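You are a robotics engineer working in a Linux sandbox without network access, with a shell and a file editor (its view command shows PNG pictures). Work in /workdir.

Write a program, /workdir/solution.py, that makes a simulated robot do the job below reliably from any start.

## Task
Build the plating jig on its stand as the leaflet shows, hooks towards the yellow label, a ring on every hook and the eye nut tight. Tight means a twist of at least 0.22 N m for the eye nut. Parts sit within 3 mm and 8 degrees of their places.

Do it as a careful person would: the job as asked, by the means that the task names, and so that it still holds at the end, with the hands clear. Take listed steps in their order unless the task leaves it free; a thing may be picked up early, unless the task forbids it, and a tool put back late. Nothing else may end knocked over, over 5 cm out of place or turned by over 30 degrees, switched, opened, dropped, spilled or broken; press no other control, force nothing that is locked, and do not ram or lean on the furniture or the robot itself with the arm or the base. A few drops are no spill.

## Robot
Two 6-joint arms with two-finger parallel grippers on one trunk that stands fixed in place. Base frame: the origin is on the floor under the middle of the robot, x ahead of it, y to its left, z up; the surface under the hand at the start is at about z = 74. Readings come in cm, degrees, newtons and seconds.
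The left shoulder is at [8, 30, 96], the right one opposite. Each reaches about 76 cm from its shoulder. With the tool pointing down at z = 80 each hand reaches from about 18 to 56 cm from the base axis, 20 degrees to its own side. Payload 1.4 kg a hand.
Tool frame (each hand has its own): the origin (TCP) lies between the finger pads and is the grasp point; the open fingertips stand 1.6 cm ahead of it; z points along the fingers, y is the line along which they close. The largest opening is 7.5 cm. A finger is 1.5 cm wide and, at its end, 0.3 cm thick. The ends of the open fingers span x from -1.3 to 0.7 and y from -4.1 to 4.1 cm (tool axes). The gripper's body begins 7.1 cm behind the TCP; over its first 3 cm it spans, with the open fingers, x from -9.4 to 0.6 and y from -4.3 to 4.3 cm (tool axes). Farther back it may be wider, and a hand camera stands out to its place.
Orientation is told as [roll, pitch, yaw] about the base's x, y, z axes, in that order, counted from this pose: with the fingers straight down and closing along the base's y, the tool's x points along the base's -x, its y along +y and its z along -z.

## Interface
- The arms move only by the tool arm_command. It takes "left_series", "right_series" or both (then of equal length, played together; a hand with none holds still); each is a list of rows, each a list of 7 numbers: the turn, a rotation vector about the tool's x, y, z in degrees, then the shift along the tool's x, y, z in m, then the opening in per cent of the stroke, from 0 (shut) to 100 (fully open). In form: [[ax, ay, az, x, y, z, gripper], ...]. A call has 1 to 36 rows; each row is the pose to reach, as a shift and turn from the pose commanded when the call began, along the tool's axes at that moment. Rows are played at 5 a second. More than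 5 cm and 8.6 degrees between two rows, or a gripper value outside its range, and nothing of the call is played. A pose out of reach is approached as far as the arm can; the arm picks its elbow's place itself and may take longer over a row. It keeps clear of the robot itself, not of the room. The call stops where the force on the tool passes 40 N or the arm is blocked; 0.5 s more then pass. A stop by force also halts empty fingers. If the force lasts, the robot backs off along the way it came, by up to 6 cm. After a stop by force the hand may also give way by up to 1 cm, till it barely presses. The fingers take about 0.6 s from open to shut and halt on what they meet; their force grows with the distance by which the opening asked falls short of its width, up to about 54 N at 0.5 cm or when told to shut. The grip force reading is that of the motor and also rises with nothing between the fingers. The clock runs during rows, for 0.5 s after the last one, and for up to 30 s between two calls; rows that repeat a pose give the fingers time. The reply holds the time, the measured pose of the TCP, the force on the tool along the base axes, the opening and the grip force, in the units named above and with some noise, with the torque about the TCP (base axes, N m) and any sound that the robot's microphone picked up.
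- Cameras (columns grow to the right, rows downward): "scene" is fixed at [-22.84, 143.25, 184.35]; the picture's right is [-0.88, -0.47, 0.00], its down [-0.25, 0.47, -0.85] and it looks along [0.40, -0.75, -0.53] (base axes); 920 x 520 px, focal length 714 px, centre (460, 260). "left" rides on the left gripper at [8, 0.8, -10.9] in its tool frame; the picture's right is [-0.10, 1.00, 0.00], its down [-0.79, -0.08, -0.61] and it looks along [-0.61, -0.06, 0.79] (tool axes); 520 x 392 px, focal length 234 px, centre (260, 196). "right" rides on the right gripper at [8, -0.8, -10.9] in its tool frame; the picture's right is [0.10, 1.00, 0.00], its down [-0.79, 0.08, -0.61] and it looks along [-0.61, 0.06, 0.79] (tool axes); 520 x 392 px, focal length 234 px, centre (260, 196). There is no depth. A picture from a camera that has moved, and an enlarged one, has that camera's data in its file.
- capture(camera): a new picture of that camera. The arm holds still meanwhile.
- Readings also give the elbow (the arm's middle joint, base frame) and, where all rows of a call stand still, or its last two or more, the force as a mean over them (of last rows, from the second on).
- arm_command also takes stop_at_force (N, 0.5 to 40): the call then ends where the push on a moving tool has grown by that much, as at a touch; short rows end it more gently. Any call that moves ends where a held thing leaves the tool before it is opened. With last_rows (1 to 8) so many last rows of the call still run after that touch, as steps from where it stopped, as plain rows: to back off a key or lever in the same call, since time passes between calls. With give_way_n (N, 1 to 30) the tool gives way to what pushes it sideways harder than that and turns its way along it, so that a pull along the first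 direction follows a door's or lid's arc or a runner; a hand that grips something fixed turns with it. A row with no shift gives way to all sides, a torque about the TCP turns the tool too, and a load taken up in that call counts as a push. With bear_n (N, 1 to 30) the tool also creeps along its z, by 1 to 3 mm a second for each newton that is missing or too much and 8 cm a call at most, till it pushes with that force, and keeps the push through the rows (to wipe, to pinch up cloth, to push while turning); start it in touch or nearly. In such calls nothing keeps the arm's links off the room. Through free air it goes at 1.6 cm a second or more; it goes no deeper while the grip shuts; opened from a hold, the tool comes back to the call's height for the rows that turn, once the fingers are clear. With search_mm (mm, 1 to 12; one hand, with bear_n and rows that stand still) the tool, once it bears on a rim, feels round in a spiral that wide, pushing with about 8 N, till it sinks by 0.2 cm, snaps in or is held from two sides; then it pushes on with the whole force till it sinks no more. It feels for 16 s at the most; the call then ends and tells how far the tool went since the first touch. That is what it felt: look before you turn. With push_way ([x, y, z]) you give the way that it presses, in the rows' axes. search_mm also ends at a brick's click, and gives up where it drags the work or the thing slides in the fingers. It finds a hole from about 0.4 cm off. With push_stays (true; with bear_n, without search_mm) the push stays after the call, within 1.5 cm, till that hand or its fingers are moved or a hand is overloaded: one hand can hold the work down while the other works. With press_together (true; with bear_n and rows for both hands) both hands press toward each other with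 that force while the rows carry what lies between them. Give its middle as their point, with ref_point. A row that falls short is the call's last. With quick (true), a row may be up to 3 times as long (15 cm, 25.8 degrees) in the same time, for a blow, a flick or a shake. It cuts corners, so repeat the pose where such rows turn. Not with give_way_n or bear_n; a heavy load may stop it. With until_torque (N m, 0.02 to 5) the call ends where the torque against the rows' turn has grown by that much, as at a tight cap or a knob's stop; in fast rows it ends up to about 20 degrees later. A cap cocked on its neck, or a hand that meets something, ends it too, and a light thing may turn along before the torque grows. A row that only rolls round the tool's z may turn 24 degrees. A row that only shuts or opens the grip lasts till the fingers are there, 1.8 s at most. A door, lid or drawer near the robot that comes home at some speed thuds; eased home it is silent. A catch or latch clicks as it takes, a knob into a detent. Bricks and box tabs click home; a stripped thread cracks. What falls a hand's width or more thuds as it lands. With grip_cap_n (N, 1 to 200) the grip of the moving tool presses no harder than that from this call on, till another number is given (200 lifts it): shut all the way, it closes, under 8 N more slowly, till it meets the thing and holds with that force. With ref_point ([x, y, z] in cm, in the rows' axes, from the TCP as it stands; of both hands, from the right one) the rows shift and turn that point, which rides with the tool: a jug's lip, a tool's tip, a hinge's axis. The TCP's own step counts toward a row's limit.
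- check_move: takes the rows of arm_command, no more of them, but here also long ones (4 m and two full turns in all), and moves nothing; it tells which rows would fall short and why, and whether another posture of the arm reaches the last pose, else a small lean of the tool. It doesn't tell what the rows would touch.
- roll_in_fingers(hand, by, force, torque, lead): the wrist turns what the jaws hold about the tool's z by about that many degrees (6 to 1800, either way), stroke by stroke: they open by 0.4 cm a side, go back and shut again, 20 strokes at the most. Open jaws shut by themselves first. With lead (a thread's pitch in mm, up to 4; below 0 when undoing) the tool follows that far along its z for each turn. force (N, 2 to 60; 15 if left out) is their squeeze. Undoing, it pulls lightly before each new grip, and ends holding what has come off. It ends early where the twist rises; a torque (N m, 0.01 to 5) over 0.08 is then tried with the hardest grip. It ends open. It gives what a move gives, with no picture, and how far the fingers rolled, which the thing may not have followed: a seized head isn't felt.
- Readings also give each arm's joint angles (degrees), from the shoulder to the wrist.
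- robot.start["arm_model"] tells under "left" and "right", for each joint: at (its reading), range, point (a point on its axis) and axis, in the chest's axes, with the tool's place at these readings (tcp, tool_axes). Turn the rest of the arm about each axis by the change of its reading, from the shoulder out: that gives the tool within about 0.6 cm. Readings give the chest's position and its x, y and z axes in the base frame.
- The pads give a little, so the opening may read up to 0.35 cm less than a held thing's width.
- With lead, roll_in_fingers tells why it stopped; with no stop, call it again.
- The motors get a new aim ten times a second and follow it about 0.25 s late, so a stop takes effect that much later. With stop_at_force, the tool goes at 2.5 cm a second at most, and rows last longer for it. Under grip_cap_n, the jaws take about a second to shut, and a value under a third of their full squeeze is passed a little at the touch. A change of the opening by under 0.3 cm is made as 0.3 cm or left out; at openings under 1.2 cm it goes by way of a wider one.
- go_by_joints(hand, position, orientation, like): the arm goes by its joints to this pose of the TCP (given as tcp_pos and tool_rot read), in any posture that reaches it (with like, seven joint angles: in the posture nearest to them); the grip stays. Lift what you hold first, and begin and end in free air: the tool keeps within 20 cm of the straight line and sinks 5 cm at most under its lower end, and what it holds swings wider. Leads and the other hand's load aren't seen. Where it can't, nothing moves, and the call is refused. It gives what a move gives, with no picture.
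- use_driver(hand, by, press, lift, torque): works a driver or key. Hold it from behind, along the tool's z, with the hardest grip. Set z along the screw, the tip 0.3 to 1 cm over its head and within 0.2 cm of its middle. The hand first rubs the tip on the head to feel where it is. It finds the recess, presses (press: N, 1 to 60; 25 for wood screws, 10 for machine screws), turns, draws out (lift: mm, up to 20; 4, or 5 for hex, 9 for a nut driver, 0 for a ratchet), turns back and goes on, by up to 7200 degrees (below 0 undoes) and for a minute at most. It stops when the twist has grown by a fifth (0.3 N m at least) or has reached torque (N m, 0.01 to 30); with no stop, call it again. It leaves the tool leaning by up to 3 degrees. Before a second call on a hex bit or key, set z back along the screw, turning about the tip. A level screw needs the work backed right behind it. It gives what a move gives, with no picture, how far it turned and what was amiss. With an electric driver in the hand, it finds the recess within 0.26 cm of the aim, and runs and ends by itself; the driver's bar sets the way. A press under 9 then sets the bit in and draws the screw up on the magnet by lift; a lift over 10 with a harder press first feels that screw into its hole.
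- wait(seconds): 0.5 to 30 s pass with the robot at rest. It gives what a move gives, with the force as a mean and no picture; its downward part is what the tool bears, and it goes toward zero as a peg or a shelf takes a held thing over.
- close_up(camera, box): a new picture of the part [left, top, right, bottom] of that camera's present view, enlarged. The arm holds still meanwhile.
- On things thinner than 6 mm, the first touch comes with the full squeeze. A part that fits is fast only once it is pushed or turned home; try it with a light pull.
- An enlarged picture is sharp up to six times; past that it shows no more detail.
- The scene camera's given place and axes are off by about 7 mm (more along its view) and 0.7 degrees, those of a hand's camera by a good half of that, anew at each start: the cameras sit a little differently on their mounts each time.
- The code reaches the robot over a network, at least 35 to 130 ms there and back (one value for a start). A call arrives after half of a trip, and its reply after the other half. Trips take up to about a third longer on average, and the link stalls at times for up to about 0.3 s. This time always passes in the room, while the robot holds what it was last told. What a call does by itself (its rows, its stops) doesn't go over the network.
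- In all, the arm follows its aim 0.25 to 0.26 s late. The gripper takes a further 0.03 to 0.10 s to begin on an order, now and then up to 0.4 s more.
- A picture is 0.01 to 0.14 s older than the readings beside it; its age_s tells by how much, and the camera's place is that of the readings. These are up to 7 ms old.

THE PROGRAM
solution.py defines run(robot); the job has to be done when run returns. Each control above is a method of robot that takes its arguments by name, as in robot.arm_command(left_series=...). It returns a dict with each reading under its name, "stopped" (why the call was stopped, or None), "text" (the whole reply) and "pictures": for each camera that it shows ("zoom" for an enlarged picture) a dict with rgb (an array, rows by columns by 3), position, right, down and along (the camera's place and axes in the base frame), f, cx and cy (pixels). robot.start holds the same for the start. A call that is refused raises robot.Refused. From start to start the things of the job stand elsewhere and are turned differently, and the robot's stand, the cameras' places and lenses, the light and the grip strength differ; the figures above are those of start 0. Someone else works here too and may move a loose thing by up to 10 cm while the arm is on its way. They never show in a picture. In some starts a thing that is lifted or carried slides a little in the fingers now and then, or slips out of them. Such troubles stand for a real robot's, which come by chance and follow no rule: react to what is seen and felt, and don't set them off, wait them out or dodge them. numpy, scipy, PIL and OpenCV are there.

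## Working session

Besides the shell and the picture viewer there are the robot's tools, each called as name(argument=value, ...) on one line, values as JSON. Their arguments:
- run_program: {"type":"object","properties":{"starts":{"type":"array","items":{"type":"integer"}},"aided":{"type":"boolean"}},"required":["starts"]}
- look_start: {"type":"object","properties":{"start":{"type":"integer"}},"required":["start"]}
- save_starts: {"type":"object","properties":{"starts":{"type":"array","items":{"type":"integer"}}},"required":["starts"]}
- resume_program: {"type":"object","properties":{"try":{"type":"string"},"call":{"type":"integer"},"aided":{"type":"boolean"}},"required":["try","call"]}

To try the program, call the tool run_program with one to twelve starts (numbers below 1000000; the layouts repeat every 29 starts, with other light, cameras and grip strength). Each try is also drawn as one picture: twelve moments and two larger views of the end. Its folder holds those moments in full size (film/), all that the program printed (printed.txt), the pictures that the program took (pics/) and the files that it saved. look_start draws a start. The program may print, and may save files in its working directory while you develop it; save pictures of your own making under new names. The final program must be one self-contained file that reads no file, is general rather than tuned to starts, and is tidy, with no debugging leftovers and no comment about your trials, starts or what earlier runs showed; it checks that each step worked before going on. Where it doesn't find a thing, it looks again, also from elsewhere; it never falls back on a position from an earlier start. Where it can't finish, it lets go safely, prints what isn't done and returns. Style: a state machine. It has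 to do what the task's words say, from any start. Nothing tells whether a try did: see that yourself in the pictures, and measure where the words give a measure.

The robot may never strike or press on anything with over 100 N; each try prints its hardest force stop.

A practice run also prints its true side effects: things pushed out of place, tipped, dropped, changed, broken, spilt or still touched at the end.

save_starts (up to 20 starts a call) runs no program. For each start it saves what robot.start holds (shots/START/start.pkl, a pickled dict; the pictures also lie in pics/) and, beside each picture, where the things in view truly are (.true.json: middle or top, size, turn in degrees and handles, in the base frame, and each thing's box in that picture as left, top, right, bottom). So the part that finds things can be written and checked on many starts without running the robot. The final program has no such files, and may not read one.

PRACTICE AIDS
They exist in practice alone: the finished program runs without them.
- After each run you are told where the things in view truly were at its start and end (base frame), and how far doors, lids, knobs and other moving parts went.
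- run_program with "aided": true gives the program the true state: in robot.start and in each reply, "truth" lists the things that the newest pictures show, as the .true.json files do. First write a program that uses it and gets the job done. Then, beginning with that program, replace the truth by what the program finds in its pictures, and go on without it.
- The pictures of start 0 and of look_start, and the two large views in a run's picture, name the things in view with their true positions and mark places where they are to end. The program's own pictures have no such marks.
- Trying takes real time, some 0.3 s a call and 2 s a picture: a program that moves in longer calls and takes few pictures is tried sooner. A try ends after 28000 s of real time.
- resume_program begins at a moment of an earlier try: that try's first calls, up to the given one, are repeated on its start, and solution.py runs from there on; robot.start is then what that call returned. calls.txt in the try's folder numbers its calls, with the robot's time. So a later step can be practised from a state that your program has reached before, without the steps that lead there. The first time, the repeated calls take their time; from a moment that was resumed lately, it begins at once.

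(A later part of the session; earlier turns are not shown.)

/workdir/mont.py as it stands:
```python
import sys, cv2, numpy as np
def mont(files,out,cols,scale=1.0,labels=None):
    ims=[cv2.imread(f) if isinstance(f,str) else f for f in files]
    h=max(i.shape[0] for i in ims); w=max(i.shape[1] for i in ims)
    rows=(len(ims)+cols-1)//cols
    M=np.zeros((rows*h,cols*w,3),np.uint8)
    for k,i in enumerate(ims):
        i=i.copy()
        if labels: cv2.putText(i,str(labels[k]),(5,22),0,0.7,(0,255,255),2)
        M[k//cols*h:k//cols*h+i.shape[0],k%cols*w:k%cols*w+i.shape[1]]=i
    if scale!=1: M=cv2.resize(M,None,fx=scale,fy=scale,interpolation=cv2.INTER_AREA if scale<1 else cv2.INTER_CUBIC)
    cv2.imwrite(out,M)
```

```bash
cd /workdir; cat > /tmp/ctx.sh <<'EOF'
#!/bin/bash
# run time before after
f=/workdir/runs/$1/log.txt; n=$(grep -n "^\[$2s .*!!" $f | head -1 | cut -d: -f1); echo "=== $1 $2"; sed -n "$((n-$3)),$((n+$4))p" $f | grep -v "== \(recover\|choose\|reach\|grasp\|release\|bring\)" | cut -c1-150 | sed 's/  */ /g'
EOF
chmod +x /tmp/ctx.sh; /tmp/ctx.sh 022_start132 566 14 6; /tmp/ctx.sh 022_start132 623 24 14; /tmp/ctx.sh 022_start135 522 12 6;  /tmp/ctx.sh 022_start135 550 22 12; /tmp/ctx.sh 022_start137 623 22 12
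```

```text
=== 022_start132 566
[549s c309] p132 l f1168 bar ok q0.78 n154 s2 [-0.27 0.02 0.06 0.15 -0.38 1.09]
[549s c309] p132 l f1168 triangle ring ok q0.79 n176 s3 [ 0.04 -0.14 0.08 0.77 2.95 1.86]
[549s c310] p133 r f716 bar ok q0.67 n211 s6 [ 0.07 -0.26 -0.11 0.1 0.96 -1. ]
[549s c310] p133 r f716 triangle ring ok q0.85 n125 s3 [-0.02 0.15 0.05 -0.74 -1.01 -2.29]
[549s c310] plan right triangle ring [ 46.19 -26.36 76.64] z [ 0.67 -0.4 -0.63] cost 0.90 w 0.41 to [56.82 7.67 87.82]
[555s c311] mv l 19 at [ 18.23 37.18 103.7 ] miss [-0.38 -0.05 -0.19] 0.1 F [1.4, -2.2, 1.4] w 4.15 0.0
[560s c312] mv r 22 at [ 42.83 -23.46 81.09] miss [-0.05 0.01 -0.24] 0.3 F [0.9, -0.6, 2.3] w 2.41 0.0
[560s c313] p134 r f645 rack ok q0.95 n841 s0 [ 0.07 -0. -0.01 -0.01 -0.22 -0. ]
[560s c313] p134 r f645 triangle ring NO q0.55 n105 s1 [ 0.01 -0.13 0.04 -0.28 0.68 -0.16]
[566s c314] mv r 20 at [ 33.59 -31.84 91.19] miss [ 0.16 -0.05 -0.05] 0.2 F [-0.5, 1.2, -1.5] w 2.41 0.1
[566s c315] p135 r f1157 rack ok q0.85 n1152 s1 [ 0.13 -0.03 -0.22 -0.06 0.18 -0.07]
[566s c315] p135 r f1157 triangle ring ok q0.74 n104 s2 [ 0.14 -0.18 0.03 0.2 0.1 -0.13]
[566s c315] !! reach: the triangle ring does not show before the hand
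[566s c315] plan right triangle ring [ 46.34 -26.42 76.65] z [ 0.66 -0.4 -0.63] cost 0.90 w 0.41 to [56.82 7.67 87.81]
[571s c316] mv r 20 at [ 43.05 -23.53 81.02] miss [-0.07 -0.01 -0.28] 0.4 F [0.6, -0.9, 2.1] w 2.41 0.0
[571s c317] p136 r f640 rack ok q0.96 n846 s1 [ 0.1 0. 0.06 0.06 -0.3 -0.08]
=== 022_start132 623
[596s c333] p144 r f519 bar ok q0.72 n207 s1 [-0.15 0.07 -0.08 0.17 -0.01 0.37]
[596s c333] p144 r f519 triangle ring ok q0.86 n65 s1 [-0. 0. 0.05 0.18 0.79 -0.28]
[596s c333] == seat cpu 71
[600s c334] mv r 8 at [56.23 13.38 88.19] miss [-0.1 0.22 0.17] 0.4 F [-3.6, -3.5, 2.9] w 0.33 57.1
[601s c335] grip (1.71, 3) 1.73 0.0
[604s c336] mv r 10 at [53.65 10.37 88.09] miss [ 0.03 0.01 -0.15] 0.2 F [2.0, 2.8, -3.0] w 1.73 0.1
[604s c336] == check_ring cpu 71
[604s c337] p145 l f1159 bar ok q0.87 n206 s0 [ 0.1 -0.06 -0.04 -0.24 0.32 0.06]
[604s c337] p145 l f1159 triangle ring ok q0.73 n153 s2 [ 0.2 -0.12 -0.04 1.78 2.84 3.08]
[604s c338] p146 r f719 bar ok q0.77 n177 s2 [-0.02 0.07 0.03 0.43 -0.41 -0.26]
[604s c338] p146 r f719 triangle ring ok q0.79 n136 s6 [-0.07 0.21 0.14 -1.79 -1.98 -2.45]
[604s c338] plan right triangle ring [ 54.63 -26.37 76.67] z [ 0.24 0.61 -0.75] cost 0.40 w 0.41 to [56.86 -0.35 87.8 ]
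[617s c339] mv r 29 at [ 53.73 -30.9 80.53] miss [0.35 0.16 0.02] 0.8 F [-3.4, 0.2, -0.1] w 2.43 0.1
[617s c340] p147 r f645 rack ok q0.81 n945 s1 [-0.04 0.22 -0.03 0.14 0.13 0.25]
[617s c340] p147 r f645 triangle ring ok q0.77 n81 s0 [-0.02 -0.04 0.07 -0.57 0.17 0.34]
[619s c341] mv r 4 at [ 53.76 -29.62 78.46] miss [-0.27 -0.02 -0.21] 0.5 F [-1.1, -0.7, 1.3] w 2.43 0.1
[619s c342] p148 r f603 rack ok q0.78 n876 s0 [ 0.03 0.07 -0.07 0.12 -0.04 -0.09]
[619s c342] p148 r f603 triangle ring ok q0.75 n89 s2 [ 0.1 -0. 0.02 0.34 -0.82 0.36]
[621s c343] mv r 5 at [ 54.46 -28.69 77.54] miss [-0.02 -0. 0.01] 0.2 F [-4.9, 1.4, 1.1] w 2.43 0.0
[623s c344] grip (0, 4) 1.76 57.6
[623s c344] !! grasp: the triangle ring is not between the fingers
[625s c345] grip (2.41, 3) 2.37 0.1
[627s c346] mv r 7 at [ 53.58 -30.94 80.53] miss [-0.21 0.05 -0.03] 0.4 F [3.8, 0.5, -1.2] w 2.37 0.1
[627s c346] plan right triangle ring [ 54.7 -26.35 76.69] z [ 0.25 0.84 -0.49] cost 0.36 w 0.41 to [56.86 -0.35 87.8 ]
[629s c347] mv r 6 at [ 53.45 -32.04 79.72] miss [-0.02 -0.16 -0.08] 0.6 F [-2.1, 3.1, 0.9] w 2.37 0.0
[629s c348] p149 r f668 rack ok q0.65 n533 s2 [-0.12 0.04 0.02 0.34 0.19 0.02]
[629s c348] p149 r f668 triangle ring ok q0.74 n69 s1 [-0.02 -0.04 0.04 0.23 -0.46 0.19]
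[632s c349] mv r 6 at [ 54.1 -29.85 78.68] miss [ 0.08 -0.04 0.11] 0.1 F [3.8, -3.0, -2.1] w 2.37 0.1
[632s c350] p150 r f581 rack ok q0.68 n576 s1 [ 0.09 0.02 0.14 0.02 -0.18 0.04]
[632s c350] p150 r f581 triangle ring ok q0.71 n56 s1 [-0.01 -0.05 0.04 0.26 -0.46 0.15]
[635s c351] mv r 6 at [ 54.38 -28.65 77.84] miss [-0.07 -0.09 -0.07] 0.2 F [-0.6, -0.5, 1.3] w 2.37 0.0
=== 022_start135 522
[503s c261] == lift cpu 57
[505s c262] mv r 6 at [ 36.41 -10.44 81.7 ] miss [ 0.01 -0.07 0.07] 0.2 F [1.7, 4.1, -1.8] w 0.32 50.1
[505s c263] p107 r f825 triangle ring ok q0.89 n82 s5 [ -0.61 1.43 -0.06 -4.63 -18.47 -1.42]
[505s c263] == offer cpu 57
[510s c264] mv l 13 at [ 19.6 37.59 104.76] miss [-0.06 -0.03 0.19] 0.2 F [1.5, -1.2, -2.3] w 4.06 0.0
[516s c265] mv r 27 at [34.6 -9.7 87.58] miss [-0.12 0.07 0.09] 0.2 F [3.1, 1.8, -0.9] w 0.32 50.2
[516s c266] p108 r f864 triangle ring ok q0.80 n69 s1 [ 0.06 0.01 0.02 1.05 -0.28 -1.83]
[516s c266] plan left triangle ring [34.19 -7.82 88.25] z [ 0.44 -0.85 -0.31] cost 0.55 w 0.41 to [48.22 30.35 87.83]
[522s c267] mv l 21 at [31.94 -1.94 89.35] miss [0.21 0.05 0.11] 0.1 F [0.7, -0.6, 2.2] w 2.35 0.0
[522s c268] p109 l f907 triangle ring NO q0.65 n86 s11 [ -1.13 0.23 0.98 48.15 -33.57 31.12]
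[522s c268] !! reach: the triangle ring does not show before the hand
[523s c269] grip (0,) 0.32 49.9
[523s c269] == offer cpu 59
[530s c270] mv l 20 at [ 19.6 37.55 104.63] miss [-0.05 -0.07 0.06] 0.1 F [0.6, -0.1, -2.7] w 2.35 0.1
[534s c271] mv r 17 at [ 44.87 -5.36 101.18] miss [-0.1 0.09 0.01] 0.2 F [-4.6, 0.9, -1.5] w 0.32 50.1
=== 022_start135 550
[516s c266] p108 r f864 triangle ring ok q0.80 n69 s1 [ 0.06 0.01 0.02 1.05 -0.28 -1.83]
[516s c266] plan left triangle ring [34.19 -7.82 88.25] z [ 0.44 -0.85 -0.31] cost 0.55 w 0.41 to [48.22 30.35 87.83]
[522s c267] mv l 21 at [31.94 -1.94 89.35] miss [0.21 0.05 0.11] 0.1 F [0.7, -0.6, 2.2] w 2.35 0.0
[522s c268] p109 l f907 triangle ring NO q0.65 n86 s11 [ -1.13 0.23 0.98 48.15 -33.57 31.12]
[522s c268] !! reach: the triangle ring does not show before the hand
[523s c269] grip (0,) 0.32 49.9
[523s c269] == offer cpu 59
[530s c270] mv l 20 at [ 19.6 37.55 104.63] miss [-0.05 -0.07 0.06] 0.1 F [0.6, -0.1, -2.7] w 2.35 0.1
[534s c271] mv r 17 at [ 44.87 -5.36 101.18] miss [-0.1 0.09 0.01] 0.2 F [-4.6, 0.9, -1.5] w 0.32 50.1
[534s c272] p110 r f862 triangle ring ok q0.74 n69 s1 [ 0.24 0.03 0.01 0.41 -0.62 -1.29]
[534s c272] plan left triangle ring [ 45.89 -3.64 101.67] z [ 0.58 -0.81 0.01] cost 0.30 w 0.41 to [48.22 30.35 87.83]
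[540s c273] mv l 23 at [ 44.45 1.25 101.63] miss [ 0.14 -0. 0.07] 0.4 F [0.6, -0.1, 2.0] w 2.35 0.0
[540s c274] p111 l f799 triangle ring ok q0.63 n94 s5 [-0. 0.12 -0.64 1.08 -0.56 -0.76]
[542s c275] mv l 5 at [ 45.85 -0.57 101.19] miss [-0.02 0.15 -0.09] 0.1 F [-3.6, 2.5, 1.0] w 2.35 0.0
[542s c276] p112 l f702 triangle ring ok q0.77 n115 s8 [ 1.12 0.51 0.65 15.82 -12.99 -12.39]
[548s c277] mv l 23 at [ 47.91 -1.81 102.46] miss [ 0.03 0.01 -0.01] 0.1 F [-5.1, 1.2, 0.8] w 2.35 0.1
[550s c278] grip (0, 4) 0.0 38.7
[550s c278] !! grasp: the triangle ring is not between the fingers
[552s c279] grip (2.41, 3) 2.41 0.0
[557s c280] mv l 20 at [ 44.54 1.23 101.96] miss [ 0.09 -0.02 0.04] 0.2 F [4.2, -0.4, -1.9] w 2.41 0.0
[558s c281] grip (0,) 0.32 50.2
[563s c282] mv l 22 at [ 19.74 37.66 104.63] miss [0.08 0.03 0.06] 0.2 F [0.7, -0.4, -2.9] w 2.41 0.2
[569s c283] mv r 21 at [44.33 20.17 89.03] miss [-0.11 0.15 0.16] 0.4 F [0.9, 0.6, 1.8] w 0.32 49.9
[569s c283] == hang cpu 63
[572s c284] mv l 11 at [ 27.7 28.64 100.46] miss [-0.03 -0.02 -0.1 ] 0.3 F [-0.4, 1.7, 0.8] w 2.41 0.1
[572s c285] p113 l f706 stand ok q0.95 n105 s1 [-0.33 0.16 0.1 0.04 0.07 0.23]
[572s c285] p113 l f706 bar ok q0.93 n117 s2 [ 0.2 -0.16 -0. -0.64 -0.02 -0.98]
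[572s c286] p114 l f1125 bar ok q0.85 n143 s0 [ 0.05 -0.05 -0.02 0.04 0.01 0.12]
=== 022_start137 623
[598s c329] grip (1.71, 3) 1.74 0.1
[600s c330] mv l 7 at [48.55 19.06 89.99] miss [ 0.05 0. -0.12] 0.1 F [2.5, -1.1, -2.3] w 1.74 0.1
[600s c330] == check_ring cpu 72
[604s c331] mv r 18 at [ 38.53 3.71 100.74] miss [0.02 0.09 0.04] 0.3 F [-2.3, -3.6, -2.2] w 1.74 0.1
[604s c332] p137 r f1168 bar ok q0.87 n245 s1 [ 0.08 0.02 -0.27 -0.4 0.65 0.1 ]
[604s c332] p137 r f1168 triangle ring ok q0.80 n147 s2 [ 0.47 0.23 -0.12 -1.43 -1.31 -2.12]
[604s c333] p138 l f702 bar ok q0.58 n191 s3 [-0.01 0. 0.05 0.09 -0.78 -0.24]
[604s c333] p138 l f702 triangle ring ok q0.71 n140 s2 [ 0.18 -0.49 -0.04 0.66 0.15 2.08]
[604s c333] plan left triangle ring [ 49.35 -11.84 76.67] z [ 0.24 -0.62 -0.75] cost 0.40 w 0.41 to [52.15 30.21 87.87]
[610s c334] mv r 18 at [ 17.85 -37.21 103.73] miss [-0.1 0.16 0.04] 0.1 F [1.9, 0.5, 0.9] w 1.74 0.0
[614s c335] mv l 17 at [48.08 -7.11 80.49] miss [0.02 0.06 0.03] 0.5 F [-5.3, 3.7, 0.7] w 2.43 0.1
[614s c336] p139 l f657 rack ok q0.87 n939 s1 [ 0.09 -0.03 0.03 0.05 -0.17 -0.2 ]
[614s c336] p139 l f657 triangle ring ok q0.69 n89 s1 [ 0.02 -0.07 0.03 -1.09 -0.89 -0.01]
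[617s c337] mv l 5 at [48.8 -8.46 78.5 ] miss [ 0.03 0.11 -0.11] 0.2 F [-4.9, 4.1, 0.7] w 2.43 0.1
[617s c338] p140 l f608 rack ok q0.85 n852 s0 [ 0.02 -0.02 0.02 -0.05 -0.06 -0.03]
[617s c338] p140 l f608 triangle ring ok q0.79 n86 s0 [-0.01 -0.01 0.01 -0.48 0.17 -0.07]
[619s c339] mv l 5 at [49.26 -9.63 77.7 ] miss [ 0.12 -0.12 0.21] 0.3 F [-4.9, 3.6, 0.2] w 2.43 0.0
[622s c340] mv l 9 at [49.26 -9.6 77.56] miss [ 0.13 -0.1 0.08] 0.3 F [-4.1, 4.6, 1.3] w 2.43 0.0
[623s c341] grip (0, 4) 1.83 49.5
[623s c341] !! grasp: the triangle ring is not between the fingers
[626s c342] grip (2.41, 3) 2.43 0.0
[628s c343] mv l 7 at [47.92 -7.02 80.45] miss [-0.13 0.04 0.04] 0.3 F [4.9, -3.7, -1.1] w 2.43 0.0
[628s c343] plan right triangle ring [ 49.37 -11.86 76.68] z [ 0.55 -0.16 -0.82] cost 0.99 w 0.41 to [52.15 30.2 87.87]
[634s c344] mv l 26 at [ 18.75 37.19 104.06] miss [ 0.04 -0.09 -0.05] 0.3 F [1.7, -0.2, 1.9] w 2.43 0.0
[640s c345] mv r 26 at [ 46.55 -10.01 82.24] miss [-0.09 0.12 0.08] 0.3 F [-2.1, -3.5, 0.6] w 2.43 0.0
[640s c346] p141 r f723 rack ok q0.99 n646 s0 [ 0.03 0. -0.03 0.04 -0.11 -0.09]
[640s c346] p141 r f723 triangle ring ok q0.88 n83 s1 [ 0. 0.03 -0.07 0.37 -0.92 0.12]
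[643s c347] mv r 5 at [ 47.83 -10.65 79.98] miss [-0.14 -0.1 -0.12] 0.3 F [-1.4, -0.3, 1.7] w 2.43 0.0
```

```bash
cd /workdir; cat > /tmp/mv.py <<'EOF'
import sys;sys.path.insert(0,'/workdir')
from mont import mont
run=sys.argv[1];ks=[int(k) for k in sys.argv[2:]]
mont([f'/workdir/runs/{run}/o{k:03d}.jpg' for k in ks],'/workdir/v/a.png',4 if len(ks)>6 else 3,0.8 if len(ks)>6 else 1,ks)
EOF
python /tmp/mv.py 022_start135 105 106 107 108 109 110 111 112; /tmp/ctx.sh 022_start135 522 26 0 | head -14;  /tmp/ctx.sh 022_start135 550 0 28 | tail -22
```

```text
=== 022_start135 522
[484s c254] p104 r f721 triangle ring ok q0.76 n111 s1 [-0.03 -0.02 0.01 0.75 0.83 1.54]
[484s c254] plan right triangle ring [ 37.06 -11.65 76.65] z [ 0.66 -0.41 -0.63] cost 0.90 w 0.41 to [48.21 30.35 87.84]
[493s c255] mv r 25 at [33.64 -8.7 81.26] miss [-0.08 -0. -0. ] 0.4 F [0.0, -4.6, 2.0] w 2.44 0.0
[493s c256] p105 r f702 rack ok q0.95 n766 s1 [ 0.09 0.01 0.16 -0.14 -0.3 0.16]
[493s c256] p105 r f702 triangle ring ok q0.64 n76 s1 [ 0.06 -0.19 0.02 -0.78 -0.12 -0. ]
[496s c257] mv r 6 at [35.42 -9.68 79.59] miss [-0.09 0.1 -0.06] 0.2 F [-1.4, 0.7, 1.6] w 2.44 0.1
[496s c258] p106 r f640 rack ok q0.98 n763 s0 [ 0.02 -0. -0.07 -0.04 -0.13 0.03]
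[496s c258] p106 r f640 triangle ring ok q0.72 n72 s0 [ 0.03 0.02 -0.07 -0.18 -0.24 -0.14]
[498s c259] mv r 6 at [ 36.32 -10.33 78.59] miss [-0.18 0.04 -0.1 ] 0.3 F [-0.6, 0.4, 1.6] w 2.44 0.0
[501s c260] mv r 9 at [ 36.38 -10.38 78.62] miss [-0.12 -0.01 -0.07] 0.2 F [-0.5, 0.9, 0.6] w 2.44 0.0
[503s c261] grip (0, 4) 0.32 49.9
[503s c261] == lift cpu 57
[505s c262] mv r 6 at [ 36.41 -10.44 81.7 ] miss [ 0.01 -0.07 0.07] 0.2 F [1.7, 4.1, -1.8] w 0.32 50.1
[569s c283] mv r 21 at [44.33 20.17 89.03] miss [-0.11 0.15 0.16] 0.4 F [0.9, 0.6, 1.8] w 0.32 49.9
[569s c283] == hang cpu 63
[572s c284] mv l 11 at [ 27.7 28.64 100.46] miss [-0.03 -0.02 -0.1 ] 0.3 F [-0.4, 1.7, 0.8] w 2.41 0.1
[572s c285] p113 l f706 stand ok q0.95 n105 s1 [-0.33 0.16 0.1 0.04 0.07 0.23]
[572s c285] p113 l f706 bar ok q0.93 n117 s2 [ 0.2 -0.16 -0. -0.64 -0.02 -0.98]
[572s c286] p114 l f1125 bar ok q0.85 n143 s0 [ 0.05 -0.05 -0.02 0.04 0.01 0.12]
[572s c286] p114 l f1125 triangle ring ok q0.73 n143 s9 [ 0.78 -0.36 -2.48 -11.95 2.2 -4.4 ]
[572s c287] p115 r f234 stand ok q0.93 n58 s3 [-0.2 -0.14 -0.04 -0.13 0.38 0.32]
[572s c287] p115 r f234 bar ok q0.86 n164 s5 [ 0.12 0.06 -0.17 0.34 0.24 0.08]
[572s c288] p116 r f469 bar ok q0.60 n188 s6 [-0.04 -0.08 -0.02 0.21 0.38 -0.68]
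[572s c288] p116 r f469 triangle ring ok q0.75 n67 s12 [-0.13 0.05 -0.46 4.34 5.35 5.84]
[572s c289] p117 l f710 stand ok q0.95 n106 s1 [-0.3 0.2 0.27 0.01 -0.05 0.16]
[572s c289] p117 l f710 bar ok q0.93 n128 s1 [ 0.1 -0.04 0.01 -0.08 -0.09 -0.11]
[572s c290] p118 l f1168 bar ok q0.90 n168 s1 [-0.02 0.01 0.03 0.01 -0.04 0.11]
[572s c290] p118 l f1168 triangle ring ok q0.75 n151 s2 [ 0.29 0.06 -0.18 0.05 -1.94 1.95]
[572s c291] p119 r f234 stand ok q0.92 n63 s4 [-0.17 -0.14 0.17 -0.09 0.11 0.22]
[572s c291] p119 r f234 bar ok q0.85 n157 s1 [-0.03 -0. -0. 0.12 0.1 -0.04]
[572s c292] p120 r f555 bar ok q0.61 n155 s1 [-0.12 -0.13 0.01 -0.04 0.15 -0.63]
[572s c292] p120 r f555 triangle ring ok q0.83 n77 s6 [ 0.04 0.14 0.13 0.16 2.26 -1.29]
[580s c293] mv r 15 at [45.32 19.83 90.98] miss [-0.11 0.07 0.28] 0.3 F [0.4, -0.1, 1.6] w 0.32 50.0
[583s c294] mv r 9 at [45.39 19.89 90.86] miss [-0.05 0.13 0.18] 0.3 F [-2.6, -3.0, 1.9] w 0.32 50.0
[585s c295] mv r 9 at [47.29 19.76 89.96] miss [-0.14 -0.05 -0.06] 0.2 F [-3.4, -4.5, 2.4] w 0.32 50.2
```

View /workdir/v/a.png

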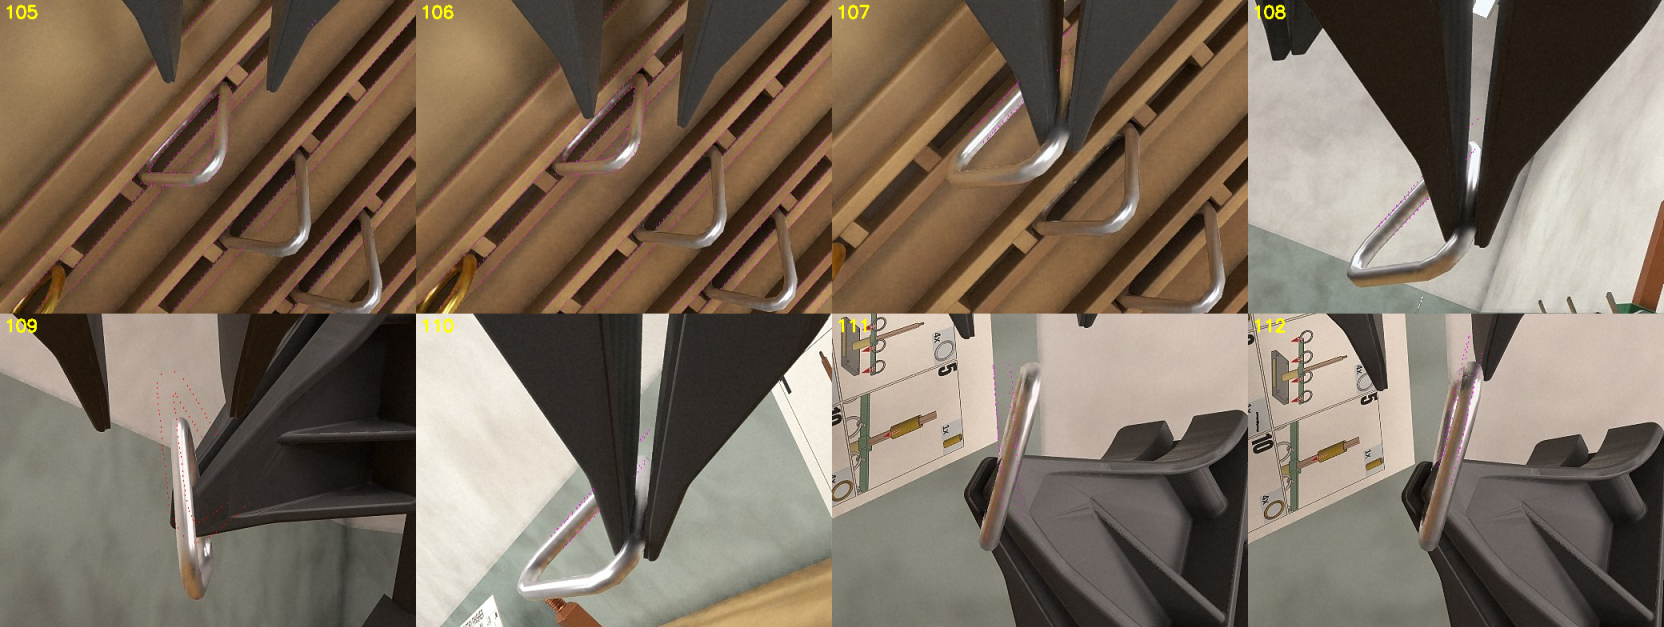

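```bash
cd /workdir; wc -l src/*; cat mk.sh; cat src/a_head.py src/b_shapes.py
```

```text
   178 src/a_head.py
   217 src/b_shapes.py
   468 src/c_vision.py
   244 src/d_hand.py
   502 src/e_bench.py
   370 src/f_plan.py
   622 src/g_job.py
  2601 total
#!/bin/bash
cd /workdir; cat src/*.py "$@" > solution.py; python -c "import ast;ast.parse(open('solution.py').read())"
"""Builds the plating jig: tubes, hook bars, rings, washer and eye nut, in the leaflet's order.

One Kalman filter holds the arms' calibration, the cameras' mounts and the pose of every thing; it is fed by
fitting the things' outlines to pictures. A sampling planner picks hand, grasp and path for each part, and a
state machine takes each part from "find" to "check". Lengths are in cm, angles in degrees unless noted.
"""
import itertools
import math
from collections import Counter, namedtuple
from functools import lru_cache

import cv2
import numpy as np
from scipy.optimize import linear_sum_assignment
from scipy.sparse.csgraph import shortest_path
from scipy.spatial import ConvexHull
from scipy.spatial.distance import cdist
from scipy.spatial.transform import Rotation

TABLE = 74.0
SIDES = {"left": 1.0, "right": -1.0}
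RANDOM = np.random.default_rng(0)


class Trouble(Exception):
    """A step did not work out; the state machine decides what comes next."""


class Slip(Trouble):
    """A held part has left the fingers."""


# ---------------------------------------------------------------- poses

def unit(v):
    v = np.asarray(v, float)
    return v / (np.linalg.norm(v, axis=-1, keepdims=True) + 1e-12)


def rotation(vector):
    """Rotation matrix of a rotation vector in radians."""
    return cv2.Rodrigues(np.asarray(vector, float))[0]


def rotation_vector(R):
    axis = np.array([R[2, 1] - R[1, 2], R[0, 2] - R[2, 0], R[1, 0] - R[0, 1]]) / 2
    sine, cosine = np.linalg.norm(axis), (np.trace(R) - 1) / 2
    if sine < 1e-6:
        return axis if cosine > 0 else cv2.Rodrigues(np.ascontiguousarray(R))[0].ravel()
    return axis * math.atan2(sine, cosine) / sine


def turn(axis, degrees):
    """Pose (or stack of poses) turned about the x, y or z axis."""
    a = np.radians(np.asarray(degrees, float))
    T = np.zeros(a.shape + (4, 4))
    k = "xyz".index(axis)
    i, j = (k + 1) % 3, (k + 2) % 3
    T[..., k, k] = T[..., 3, 3] = 1
    T[..., i, i] = T[..., j, j] = np.cos(a)
    T[..., j, i] = np.sin(a)
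    T[..., i, j] = -np.sin(a)
    return T


def shift(x=0.0, y=0.0, z=0.0):
    """Pose (or stack of poses) shifted from the origin."""
    p = np.stack(np.broadcast_arrays(x, y, z), -1)
    T = np.tile(np.eye(4), p.shape[:-1] + (1, 1))
    T[..., :3, 3] = p
    return T


def pose(R, p):
    T = np.eye(4)
    T[:3, :3], T[:3, 3] = R, p
    return T


def inverse(T):
    return np.linalg.inv(T)


def carry(T, points):
    """Points of a frame, seen from its parent."""
    return np.asarray(points, float) @ np.swapaxes(T[..., :3, :3], -1, -2) + (
        T[:3, 3] if T.ndim == 2 else T[..., None, :3, 3])


def nudge(step):
    """Pose of a small step: three shifts and a rotation vector in radians."""
    return pose(rotation(step[3:]), step[:3])


def step_of(T):
    return np.r_[T[:3, 3], rotation_vector(T[:3, :3])]


def apart(A, B):
    """Distance and angle between two poses."""
    step = step_of(inverse(A) @ B)
    return np.linalg.norm(step[:3]), math.degrees(np.linalg.norm(step[3:]))


def spread(*sigmas):
    """Covariance of a pose from standard deviations: (shift, angle) or three shifts and three angles."""
    s = np.repeat(np.array(sigmas, float), 6 // len(sigmas))
    return np.diag(np.r_[s[:3], np.radians(s[3:])] ** 2)


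def ramp(x, low, high):
    return np.clip((x - low) / (high - low), 0, 1)


def azimuth_of(v):
    return math.degrees(math.atan2(v[1], v[0]))


DOWN = turn("y", 180)


def pointing(azimuth, pitch, roll=0.0):
    """Tool orientation: fingers raised by pitch from straight down, towards the azimuth."""
    return turn("z", azimuth) @ turn("y", -np.asarray(pitch)) @ DOWN @ turn("z", roll)


# ---------------------------------------------------------------- the arms' kinematics

LIMITS = np.array([[-148, 173], [-88, 118], [2, 175], [-88, 88], [2, 178], [-118, 118]], float)
UPPER_ARM, FOREARM, FOREARM_RISE, WRIST, HAND, HAND_OFFSET, SHOULDER = 26.4, 24.5, 6.0, 7.4, 16.63, 4.4, 2.0
JOINT_AXES = (2, 1, 1, 1, 0, 2)


def links(sign, q):
    """Frames of the six joints and of the tool, from the arm's base; sign is 1 on the left."""
    q = np.asarray(q, float)
    base = turn("z", -sign * q[..., 0])
    shoulder = base @ shift(SHOULDER) @ turn("y", q[..., 1])
    elbow = shoulder @ shift(z=UPPER_ARM) @ turn("y", q[..., 2] - 90)
    wrist = elbow @ shift(FOREARM, 0, FOREARM_RISE) @ turn("y", q[..., 3] - 90)
    swing = wrist @ shift(z=-WRIST) @ turn("x", sign * (q[..., 4] - 90))
    roll = swing @ turn("z", sign * q[..., 5])
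    return base, shoulder, elbow, wrist, swing, roll, roll @ shift(-HAND_OFFSET, 0, -HAND) @ DOWN


def moments(sign, q, weights):
    """Joint torques in N m that hold up some weights: each a link's number, a point on it, and newtons."""
    frames, torques = links(sign, q), np.zeros(np.shape(q))
    for link, point, newtons in weights:
        place = (frames[link] @ [*point, 1])[..., :3]
        for k, T in enumerate(frames[:min(link + 1, 6)]):
            torques[..., k] += np.cross(T[..., :3, JOINT_AXES[k]], place - T[..., :3, 3])[..., 2] * newtons / 100
    return torques * [-sign, 1, 1, 1, sign, sign]


def joints_for(sign, T):
    """Joint angles for tool poses in the arm's base, and how many degrees they have to spare."""
    R = T[..., :3, :3]
    V = T[..., :3, 3] - R @ [HAND_OFFSET, 0, HAND]
    azimuth = np.degrees(np.arctan2(V[..., 1], V[..., 0]))
    level = turn("z", -azimuth)[..., :3, :3] @ R
    pitch = np.arctan2(-level[..., 0, 2], -level[..., 2, 2])
    swing = np.degrees(np.arcsin(np.clip(level[..., 1, 2], -1, 1)))
    out = np.hypot(V[..., 0], V[..., 1]) - SHOULDER + WRIST * np.sin(pitch)
    up = V[..., 2] + WRIST * np.cos(pitch)
    fore = math.hypot(FOREARM, FOREARM_RISE)
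    cosine = (out ** 2 + up ** 2 - UPPER_ARM ** 2 - fore ** 2) / (2 * UPPER_ARM * fore)
    bend = np.arccos(np.clip(cosine, -1, 1))
    shoulder = np.degrees(np.arctan2(out, up) - np.arctan2(fore * np.sin(bend), UPPER_ARM + fore * np.cos(bend)))
    elbow = np.degrees(bend + math.atan2(FOREARM_RISE, FOREARM))
    wrist = (np.degrees(pitch) - shoulder - elbow) % 360 - 180
    rest = (turn("x", -swing) @ turn("y", -np.degrees(pitch)))[..., :3, :3] @ level @ DOWN[:3, :3]
    roll = np.degrees(np.arctan2(rest[..., 1, 0], rest[..., 0, 0]))
    q = np.stack([-sign * azimuth, shoulder, elbow, wrist, 90 + sign * swing, sign * roll], -1)
    spare = np.minimum(q - LIMITS[:, 0], LIMITS[:, 1] - q)
    spare[..., 2] = np.minimum(spare[..., 2], (np.degrees(bend) - 14) / 2 - 100 * np.maximum(cosine - 1, 0))
    spare[..., 4] -= 8
    return q, spare.min(-1)


# ---------------------------------------------------------------- shapes of the things

def block(xs, ys, zs):
    return np.array([[x, y, z] for x in xs for y in ys for z in zs], float)


def circle(radius, count, z=0.0):
    a = np.arange(count) * 2 * math.pi / count
    return np.c_[radius * np.cos(a), radius * np.sin(a), np.full(count, z)]


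def drum(radius, low, high, count=32):
    return np.vstack([circle(radius, count, low), circle(radius, count, high)])


def upright_circle(radius, z=0.0):
    return circle(radius, 48)[:, [2, 0, 1]] + [0, 0, z]


def rounded_triangle(side, radius):
    """Centre line of a triangle in the y-z plane, apex up, about its centroid."""
    points = []
    for corner in (90, 210, 330):
        centre = side / math.sqrt(3) * np.array([math.cos(math.radians(corner)), math.sin(math.radians(corner))])
        arc = np.radians(corner + np.linspace(-60, 60, 5))
        points += list(centre + radius * np.c_[np.cos(arc), np.sin(arc)])
        ahead = np.array([math.cos(math.radians(corner + 150)), math.sin(math.radians(corner + 150))])
        points += list(points[-1] + np.arange(1, 12)[:, None] / 12 * side * ahead)
    return np.c_[np.zeros(len(points)), points]


class Shape:
    """Painted convex pieces and at most one closed wire.

    slim is half the width of its thinnest telling part; rough is how far its outline may be misjudged.
    """

    def __init__(self, pieces=(), wire=None, slim=0.5, rough=0.02):
        self.pieces, self.wire, self.slim, self.rough = pieces, wire, slim, rough
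        self.paints = np.array([paint for _, paint in pieces] + ([wire[2]] if wire else []))
        self.planes, self.first = np.zeros((0, 4)), []
        self.ends, self.faces, self.owner = np.zeros((0, 2, 3)), np.zeros((0, 2, 4)), np.zeros(0, int)
        for index, (points, _) in enumerate(pieces):
            hull = ConvexHull(points)
            self.first.append(len(self.planes))
            self.planes = np.vstack([self.planes, np.unique(hull.equations.round(5) + 0.0, axis=0)])
            creases = [(np.delete(corners, k), [face, other])
                       for face, (corners, others) in enumerate(zip(hull.simplices, hull.neighbors))
                       for k, other in enumerate(others)
                       if other > face and hull.equations[face, :3] @ hull.equations[other, :3] < 0.9999]
            self.ends = np.vstack([self.ends, [points[corners] for corners, _ in creases]])
            self.faces = np.vstack([self.faces, [hull.equations[pair] for _, pair in creases]])
            self.owner = np.r_[self.owner, [index] * len(creases)]
        self.boxes = np.array([[points.min(0), points.max(0)] for points, _ in pieces]
                              + ([[wire[0].min(0) - wire[1], wire[0].max(0) + wire[1]]] if wire else []))
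        self.corners = block(*np.array([self.boxes[:, 0].min(0), self.boxes[:, 1].max(0)]).T)
        self.middle = self.corners.mean(0)
        self.radius = np.linalg.norm(self.corners[0] - self.middle)

    def depths(self, eye, rays):
        """How far along each ray each part is met; infinite for a miss."""
        found = []
        if self.first:
            slope = rays @ self.planes[:, :3].T
            t = -(self.planes[:, :3] @ eye + self.planes[:, 3]) / np.where(np.abs(slope) < 1e-9, 1e-9, slope)
            enter = np.maximum.reduceat(np.where(slope < 0, t, -np.inf), self.first, 1)
            leave = np.minimum.reduceat(np.where(slope >= 0, t, np.inf), self.first, 1)
            found.append(np.where((enter < leave) & (enter > 0), enter, np.inf))
        if self.wire:
            line, length = self.wire[0] - eye, np.linalg.norm(rays, axis=1, keepdims=True)
            along = rays / length @ line.T
            hit = ((line ** 2).sum(1) - along ** 2 < self.wire[1] ** 2) & (along > 0)
            found.append(np.where(hit, along, np.inf).min(1, keepdims=True) / length)
        return np.hstack(found)

    def distance(self, points):
        """Distance of points from the shape, never overstated; negative inside."""
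        beyond = np.maximum(self.boxes[:, 0] - points[:, None], points[:, None] - self.boxes[:, 1])
        distance = np.linalg.norm(np.maximum(beyond, 0), axis=2) + np.minimum(beyond.max(2), 0)
        if self.first:
            faces = np.maximum.reduceat(points @ self.planes[:, :3].T + self.planes[:, 3], self.first, 1)
            distance[:, :len(self.first)] = np.maximum(distance[:, :len(self.first)], faces)
        if self.wire:
            distance[:, -1] = cdist(points, self.wire[0]).min(1) - self.wire[1]
        return distance.min(1)

    def rim(self, eye):
        """The outline as seen from the eye: its segments, their outward directions and their parts.

        Glossy green shows no colour at a grazing angle; wood is told by the edges of its top.
        """
        grazing = 0.14 * (self.paints[self.owner] == "green") * np.linalg.norm(eye - self.ends.mean(1), axis=1)
        facing = self.faces[..., :3] @ eye + self.faces[..., 3] > grazing[:, None] * (self.faces[..., 2] > 0.9)
        top_of_wood = (self.faces[..., 2] > 0.9).any(1) & facing.any(1)
        on_rim = np.where(self.paints[self.owner] == "wood", top_of_wood, facing[:, 0] != facing[:, 1])
        ends, outward, owner = self.ends[on_rim], self.faces[on_rim, :, :3].sum(1), self.owner[on_rim]
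        if self.wire:
            line = np.stack([self.wire[0], np.roll(self.wire[0], 1, 0)], 1)
            across = unit(np.cross(line[:, 1] - line[:, 0], line[:, 0] - eye))
            for side in (across, -across):
                ends = np.vstack([ends, line + self.wire[1] * side[:, None]])
                outward, owner = np.vstack([outward, side]), np.r_[owner, [len(self.first)] * len(line)]
        return ends, outward, owner


PLATE_TOP, POST_TOP, STUD_FOOT, STUD_TOP = 1.6, 24.0, 24.4, 26.2
TUBE_LENGTH, HUB_HEIGHT, WASHER_HEIGHT, EYE_CENTRE = 6.0, 1.6, 0.5, 3.55
HOOK_PLACES = (-12.0, -4.0, 4.0, 12.0)
HOOK_PROFILE = ((-0.5, 1.04), (-1.59, 1.04), (-2.18, 0.42), (-2.88, 0.42), (-3.68, 1.28))
DIP_X, DIP_Z = -2.53, 0.42
SLOT_PITCH, ROW_PITCH, RACK_FLOOR, RACK_TOP = 4.2, 7.8, 0.94, 2.1


def bar_pieces():
    section = [(x * a, 0.74 + z * b) for x, z in ((0.52, 0.54), (0.45, 0.61)) for a in (1, -1) for b in (1, -1)]
    hub = [block((-half, half), (-half, half), zs) for half, zs in ((1.38, (0.09, 1.53)), (1.2, (0, HUB_HEIGHT)))]
    pieces = [(np.vstack(hub), "green")]
    pieces += [(np.array([(x, sign * y, z) for x, z in section for y in (1.4, 13.0)]), "green") for sign in (1, -1)]
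    for place in HOOK_PLACES:
        for stretch in zip(HOOK_PROFILE, HOOK_PROFILE[1:]):
            corners = [(x, place + y, z - down) for x, z in stretch for y in (-0.28, 0.28) for down in (0, 0.27)]
            pieces.append((np.array(corners), "mirror"))
    return pieces


def rack_pieces():
    pieces = [(block((-8.47, 8.47), (-11.97, 11.97), (0, RACK_FLOOR)), "wood")]
    for slot in (np.arange(4) - 1.5) * SLOT_PITCH:
        pieces += [(block((slot + side * 0.32, slot + side * 0.84), (-11.2, 11.2), (RACK_FLOOR, RACK_TOP)), "wood")
                   for side in (1, -1)]
    return pieces


@lru_cache(maxsize=None)
def hand_shape(opening):
    """Fingers and gripper body in the tool's frame."""
    pieces = [(block((-9.4, 0.6), (-4.5, 4.5), (-9.0, -7.1)), "gripper"),
              (drum(3.0, -19.0, -9.0, 8) - [HAND_OFFSET, 0, 0], "gripper")]
    stations = ((1.6, -0.55, 0.0, 0.22), (-1.5, -3.3, 0.0, 0.72), (-5.7, -7.0, 0.35, 2.7))
    for sign in (1, -1):
        for pair, paint in ((stations[:2], "finger"), (stations[1:], "gripper")):
            pieces.append((np.array([(x, sign * (opening / 2 + y), z) for z, back, inner, outer in pair
                                     for x in (back, 0.62) for y in (inner, outer)]), paint))
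        pieces.append((block((-9.4, 0.62), sign * (opening / 2 + np.array([0.35, 2.7])), (-7.1, -5.7)), "gripper"))
    return Shape(pieces, slim=0.6)


SHAPES = {
    "stand": Shape([(block((-6, 6), (-8.5, 8.5), (0, PLATE_TOP)), "grey"),
                    (np.vstack([block((-0.6, 0.6), (-0.6, 0.6), (PLATE_TOP, POST_TOP)),
                                block((-0.4, 0.4), (-0.4, 0.4), (STUD_FOOT,))]), "copper"),
                    (np.vstack([drum(0.36, STUD_FOOT, STUD_TOP - 0.2, 16), circle(0.31, 16, STUD_TOP)]), "copper")],
                   slim=0.6),
    "rack": Shape(rack_pieces(), slim=0.2, rough=0.04),
    "leaflet": Shape([(carry(turn("y", 30), block((0, 0.2), (-21, 21), (0, 30.7))), "paper")], slim=3.0, rough=0.3),
    "tube": Shape([(drum(1.4, -TUBE_LENGTH / 2, TUBE_LENGTH / 2), "yellow")], slim=1.0),
    "bar": Shape(bar_pieces(), slim=0.5),
    "washer": Shape([(drum(1.4, -WASHER_HEIGHT / 2, WASHER_HEIGHT / 2), "copper")], slim=0.4),
    "nut": Shape([(drum(1.2, 0, 1.4), "copper")]
                 + [(block((-0.25, 0.25), (0.58 * sign, 1.12 * sign), (1.4, 2.4)), "copper") for sign in (1, -1)],
                 wire=(upright_circle(1.35, EYE_CENTRE), 0.35, "copper"), slim=0.35),
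    "large ring": Shape(wire=(upright_circle(2.16), 0.245, "steel"), slim=0.2, rough=0.03),
    "triangle ring": Shape(wire=(rounded_triangle(3.0, 0.65), 0.205, "steel"), slim=0.2, rough=0.03),
    "small ring": Shape(wire=(upright_circle(1.5), 0.2, "brass"), slim=0.2, rough=0.03),
}
STACK_KINDS = ("tube", "bar", "washer", "nut")
RING_KINDS = ("large ring", "triangle ring", "small ring")
RING_SLOTS = [(kind, shift((slot - 1.5) * SLOT_PITCH, (1 - row) * ROW_PITCH, RACK_FLOOR - SHAPES[kind].corners[0, 2]))
              for row, kind in enumerate(RING_KINDS) for slot in range(4)]
LINK_SHAPES = {1: Shape([(block((-3, 3), (-3.3, 3.3), (-3, UPPER_ARM + 3)), "robot")]),
               2: Shape([(block((-3, FOREARM + 3), (-3.3, 3.3), (0, FOREARM_RISE + 3)), "robot")]),
               3: Shape([(block((-3, 7), (-3.3, 3.3), (-WRIST - 3, 3)), "robot")])}
POST = Shape(SHAPES["stand"].pieces[1:])
JIG = Shape([(block((-6, 2.5), (-14.5, 14.5), (0, 25.5)), "unknown")])
CAMERA = Shape([(block((7, 10.5), (-2.5, 2.5), (-13.6, -10.2)), "robot"),
                (block((0, 7), (-1, 1), (-13, -11)), "robot")])
CHEST = Shape([(block((-20, 9), (-45, 45), (-16, -5)), "robot")])
FOG = Shape([(block((0, 60), (-70, 70), (0, 27)), "unknown")])
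MIST = Shape([(block((18, 100), (-70, 110), (0, 7)), "unknown")])


@lru_cache(maxsize=None)
def hand_balls(sign):
    """Balls that fill the shut hand, in the tool's frame: centre, radius, extra room wanted, and way of opening."""
    rows = ((1.45, (-0.45, 0.45), 0.12, 0.17, 0), (0.7, (-1.1, -0.35, 0.38), 0.18, 0.22, 0),
            (-0.3, (-1.9, -0.8, 0.3), 0.27, 0.3, 0), (-1.5, (-2.9, -1.3, 0.25), 0.37, 0.4, 0.1),
            (-3.0, (-4.0, -2.0, -0.1), 0.8, 0.7, 0.1), (-4.7, (-5.2, -2.8, -0.4), 1.25, 1.0, 0.2),
            (-6.4, (-8.2, -5.4, -2.8, -0.5), 1.5, 1.2, 0.2))
    balls = [(x, side * y, z, radius, room, side) for z, xs, y, radius, room in rows for x in xs for side in (1, -1)]
    balls += [(x, y, -8.05, 1.1, 0.2, 0) for x in (-8.5, -5.8, -3.0, -0.4) for y in (-3.5, -1.75, 0, 1.75, 3.5)]
    balls += [(-HAND_OFFSET, 0, -11.5, 3.3, 0.5, 0), (-HAND_OFFSET, 0, -HAND, 3.8, 0.8, 0), (2, 0, -12, 0.9, 0.3, 0),
              (5, 0, -12, 0.9, 0.3, 0), (8.8, 0.8 * sign, -11.9, 1.7, 0.2, 0)]
    return np.array(balls)


ARM_BALLS = {1: np.array([(0, 0, z, 4.2, 1.0) for z in (14, 20, UPPER_ARM)]),
             2: np.array([(x, 0, FOREARM_RISE, 3.8, 1.0) for x in (4, 9, 14, 19, FOREARM)]),
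             3: np.array([(4, 0, -WRIST, 3.3, 1.0)])}


@lru_cache(maxsize=None)
def load_balls(kind):
    """Balls that fill a carried thing, in its own frame."""
    if kind == "bar":
        balls = [(0, y, 0.75, 0.7) for y in np.linspace(-12.4, 12.4, 19)] + [(0, 0, 0.8, 0.8)]
        balls += [(x, y, 0.7, 0.65) for y in HOOK_PLACES for x in (-1.8, -3.1)]
    elif kind == "tube":
        balls = [(0, 0, z, 1.4) for z in (-1.6, 0, 1.6)]
    elif kind == "nut":
        balls = [(0, 0, 1.2, 1.2), (0, 0, EYE_CENTRE, 1.7)]
    elif kind == "washer":
        balls = [(*point, 0.25) for point in circle(1.15, 8)]
    else:
        balls = [(*point, SHAPES[kind].wire[1]) for point in SHAPES[kind].wire[0][::3]]
    return np.c_[balls, np.zeros((len(balls), 2))]
```

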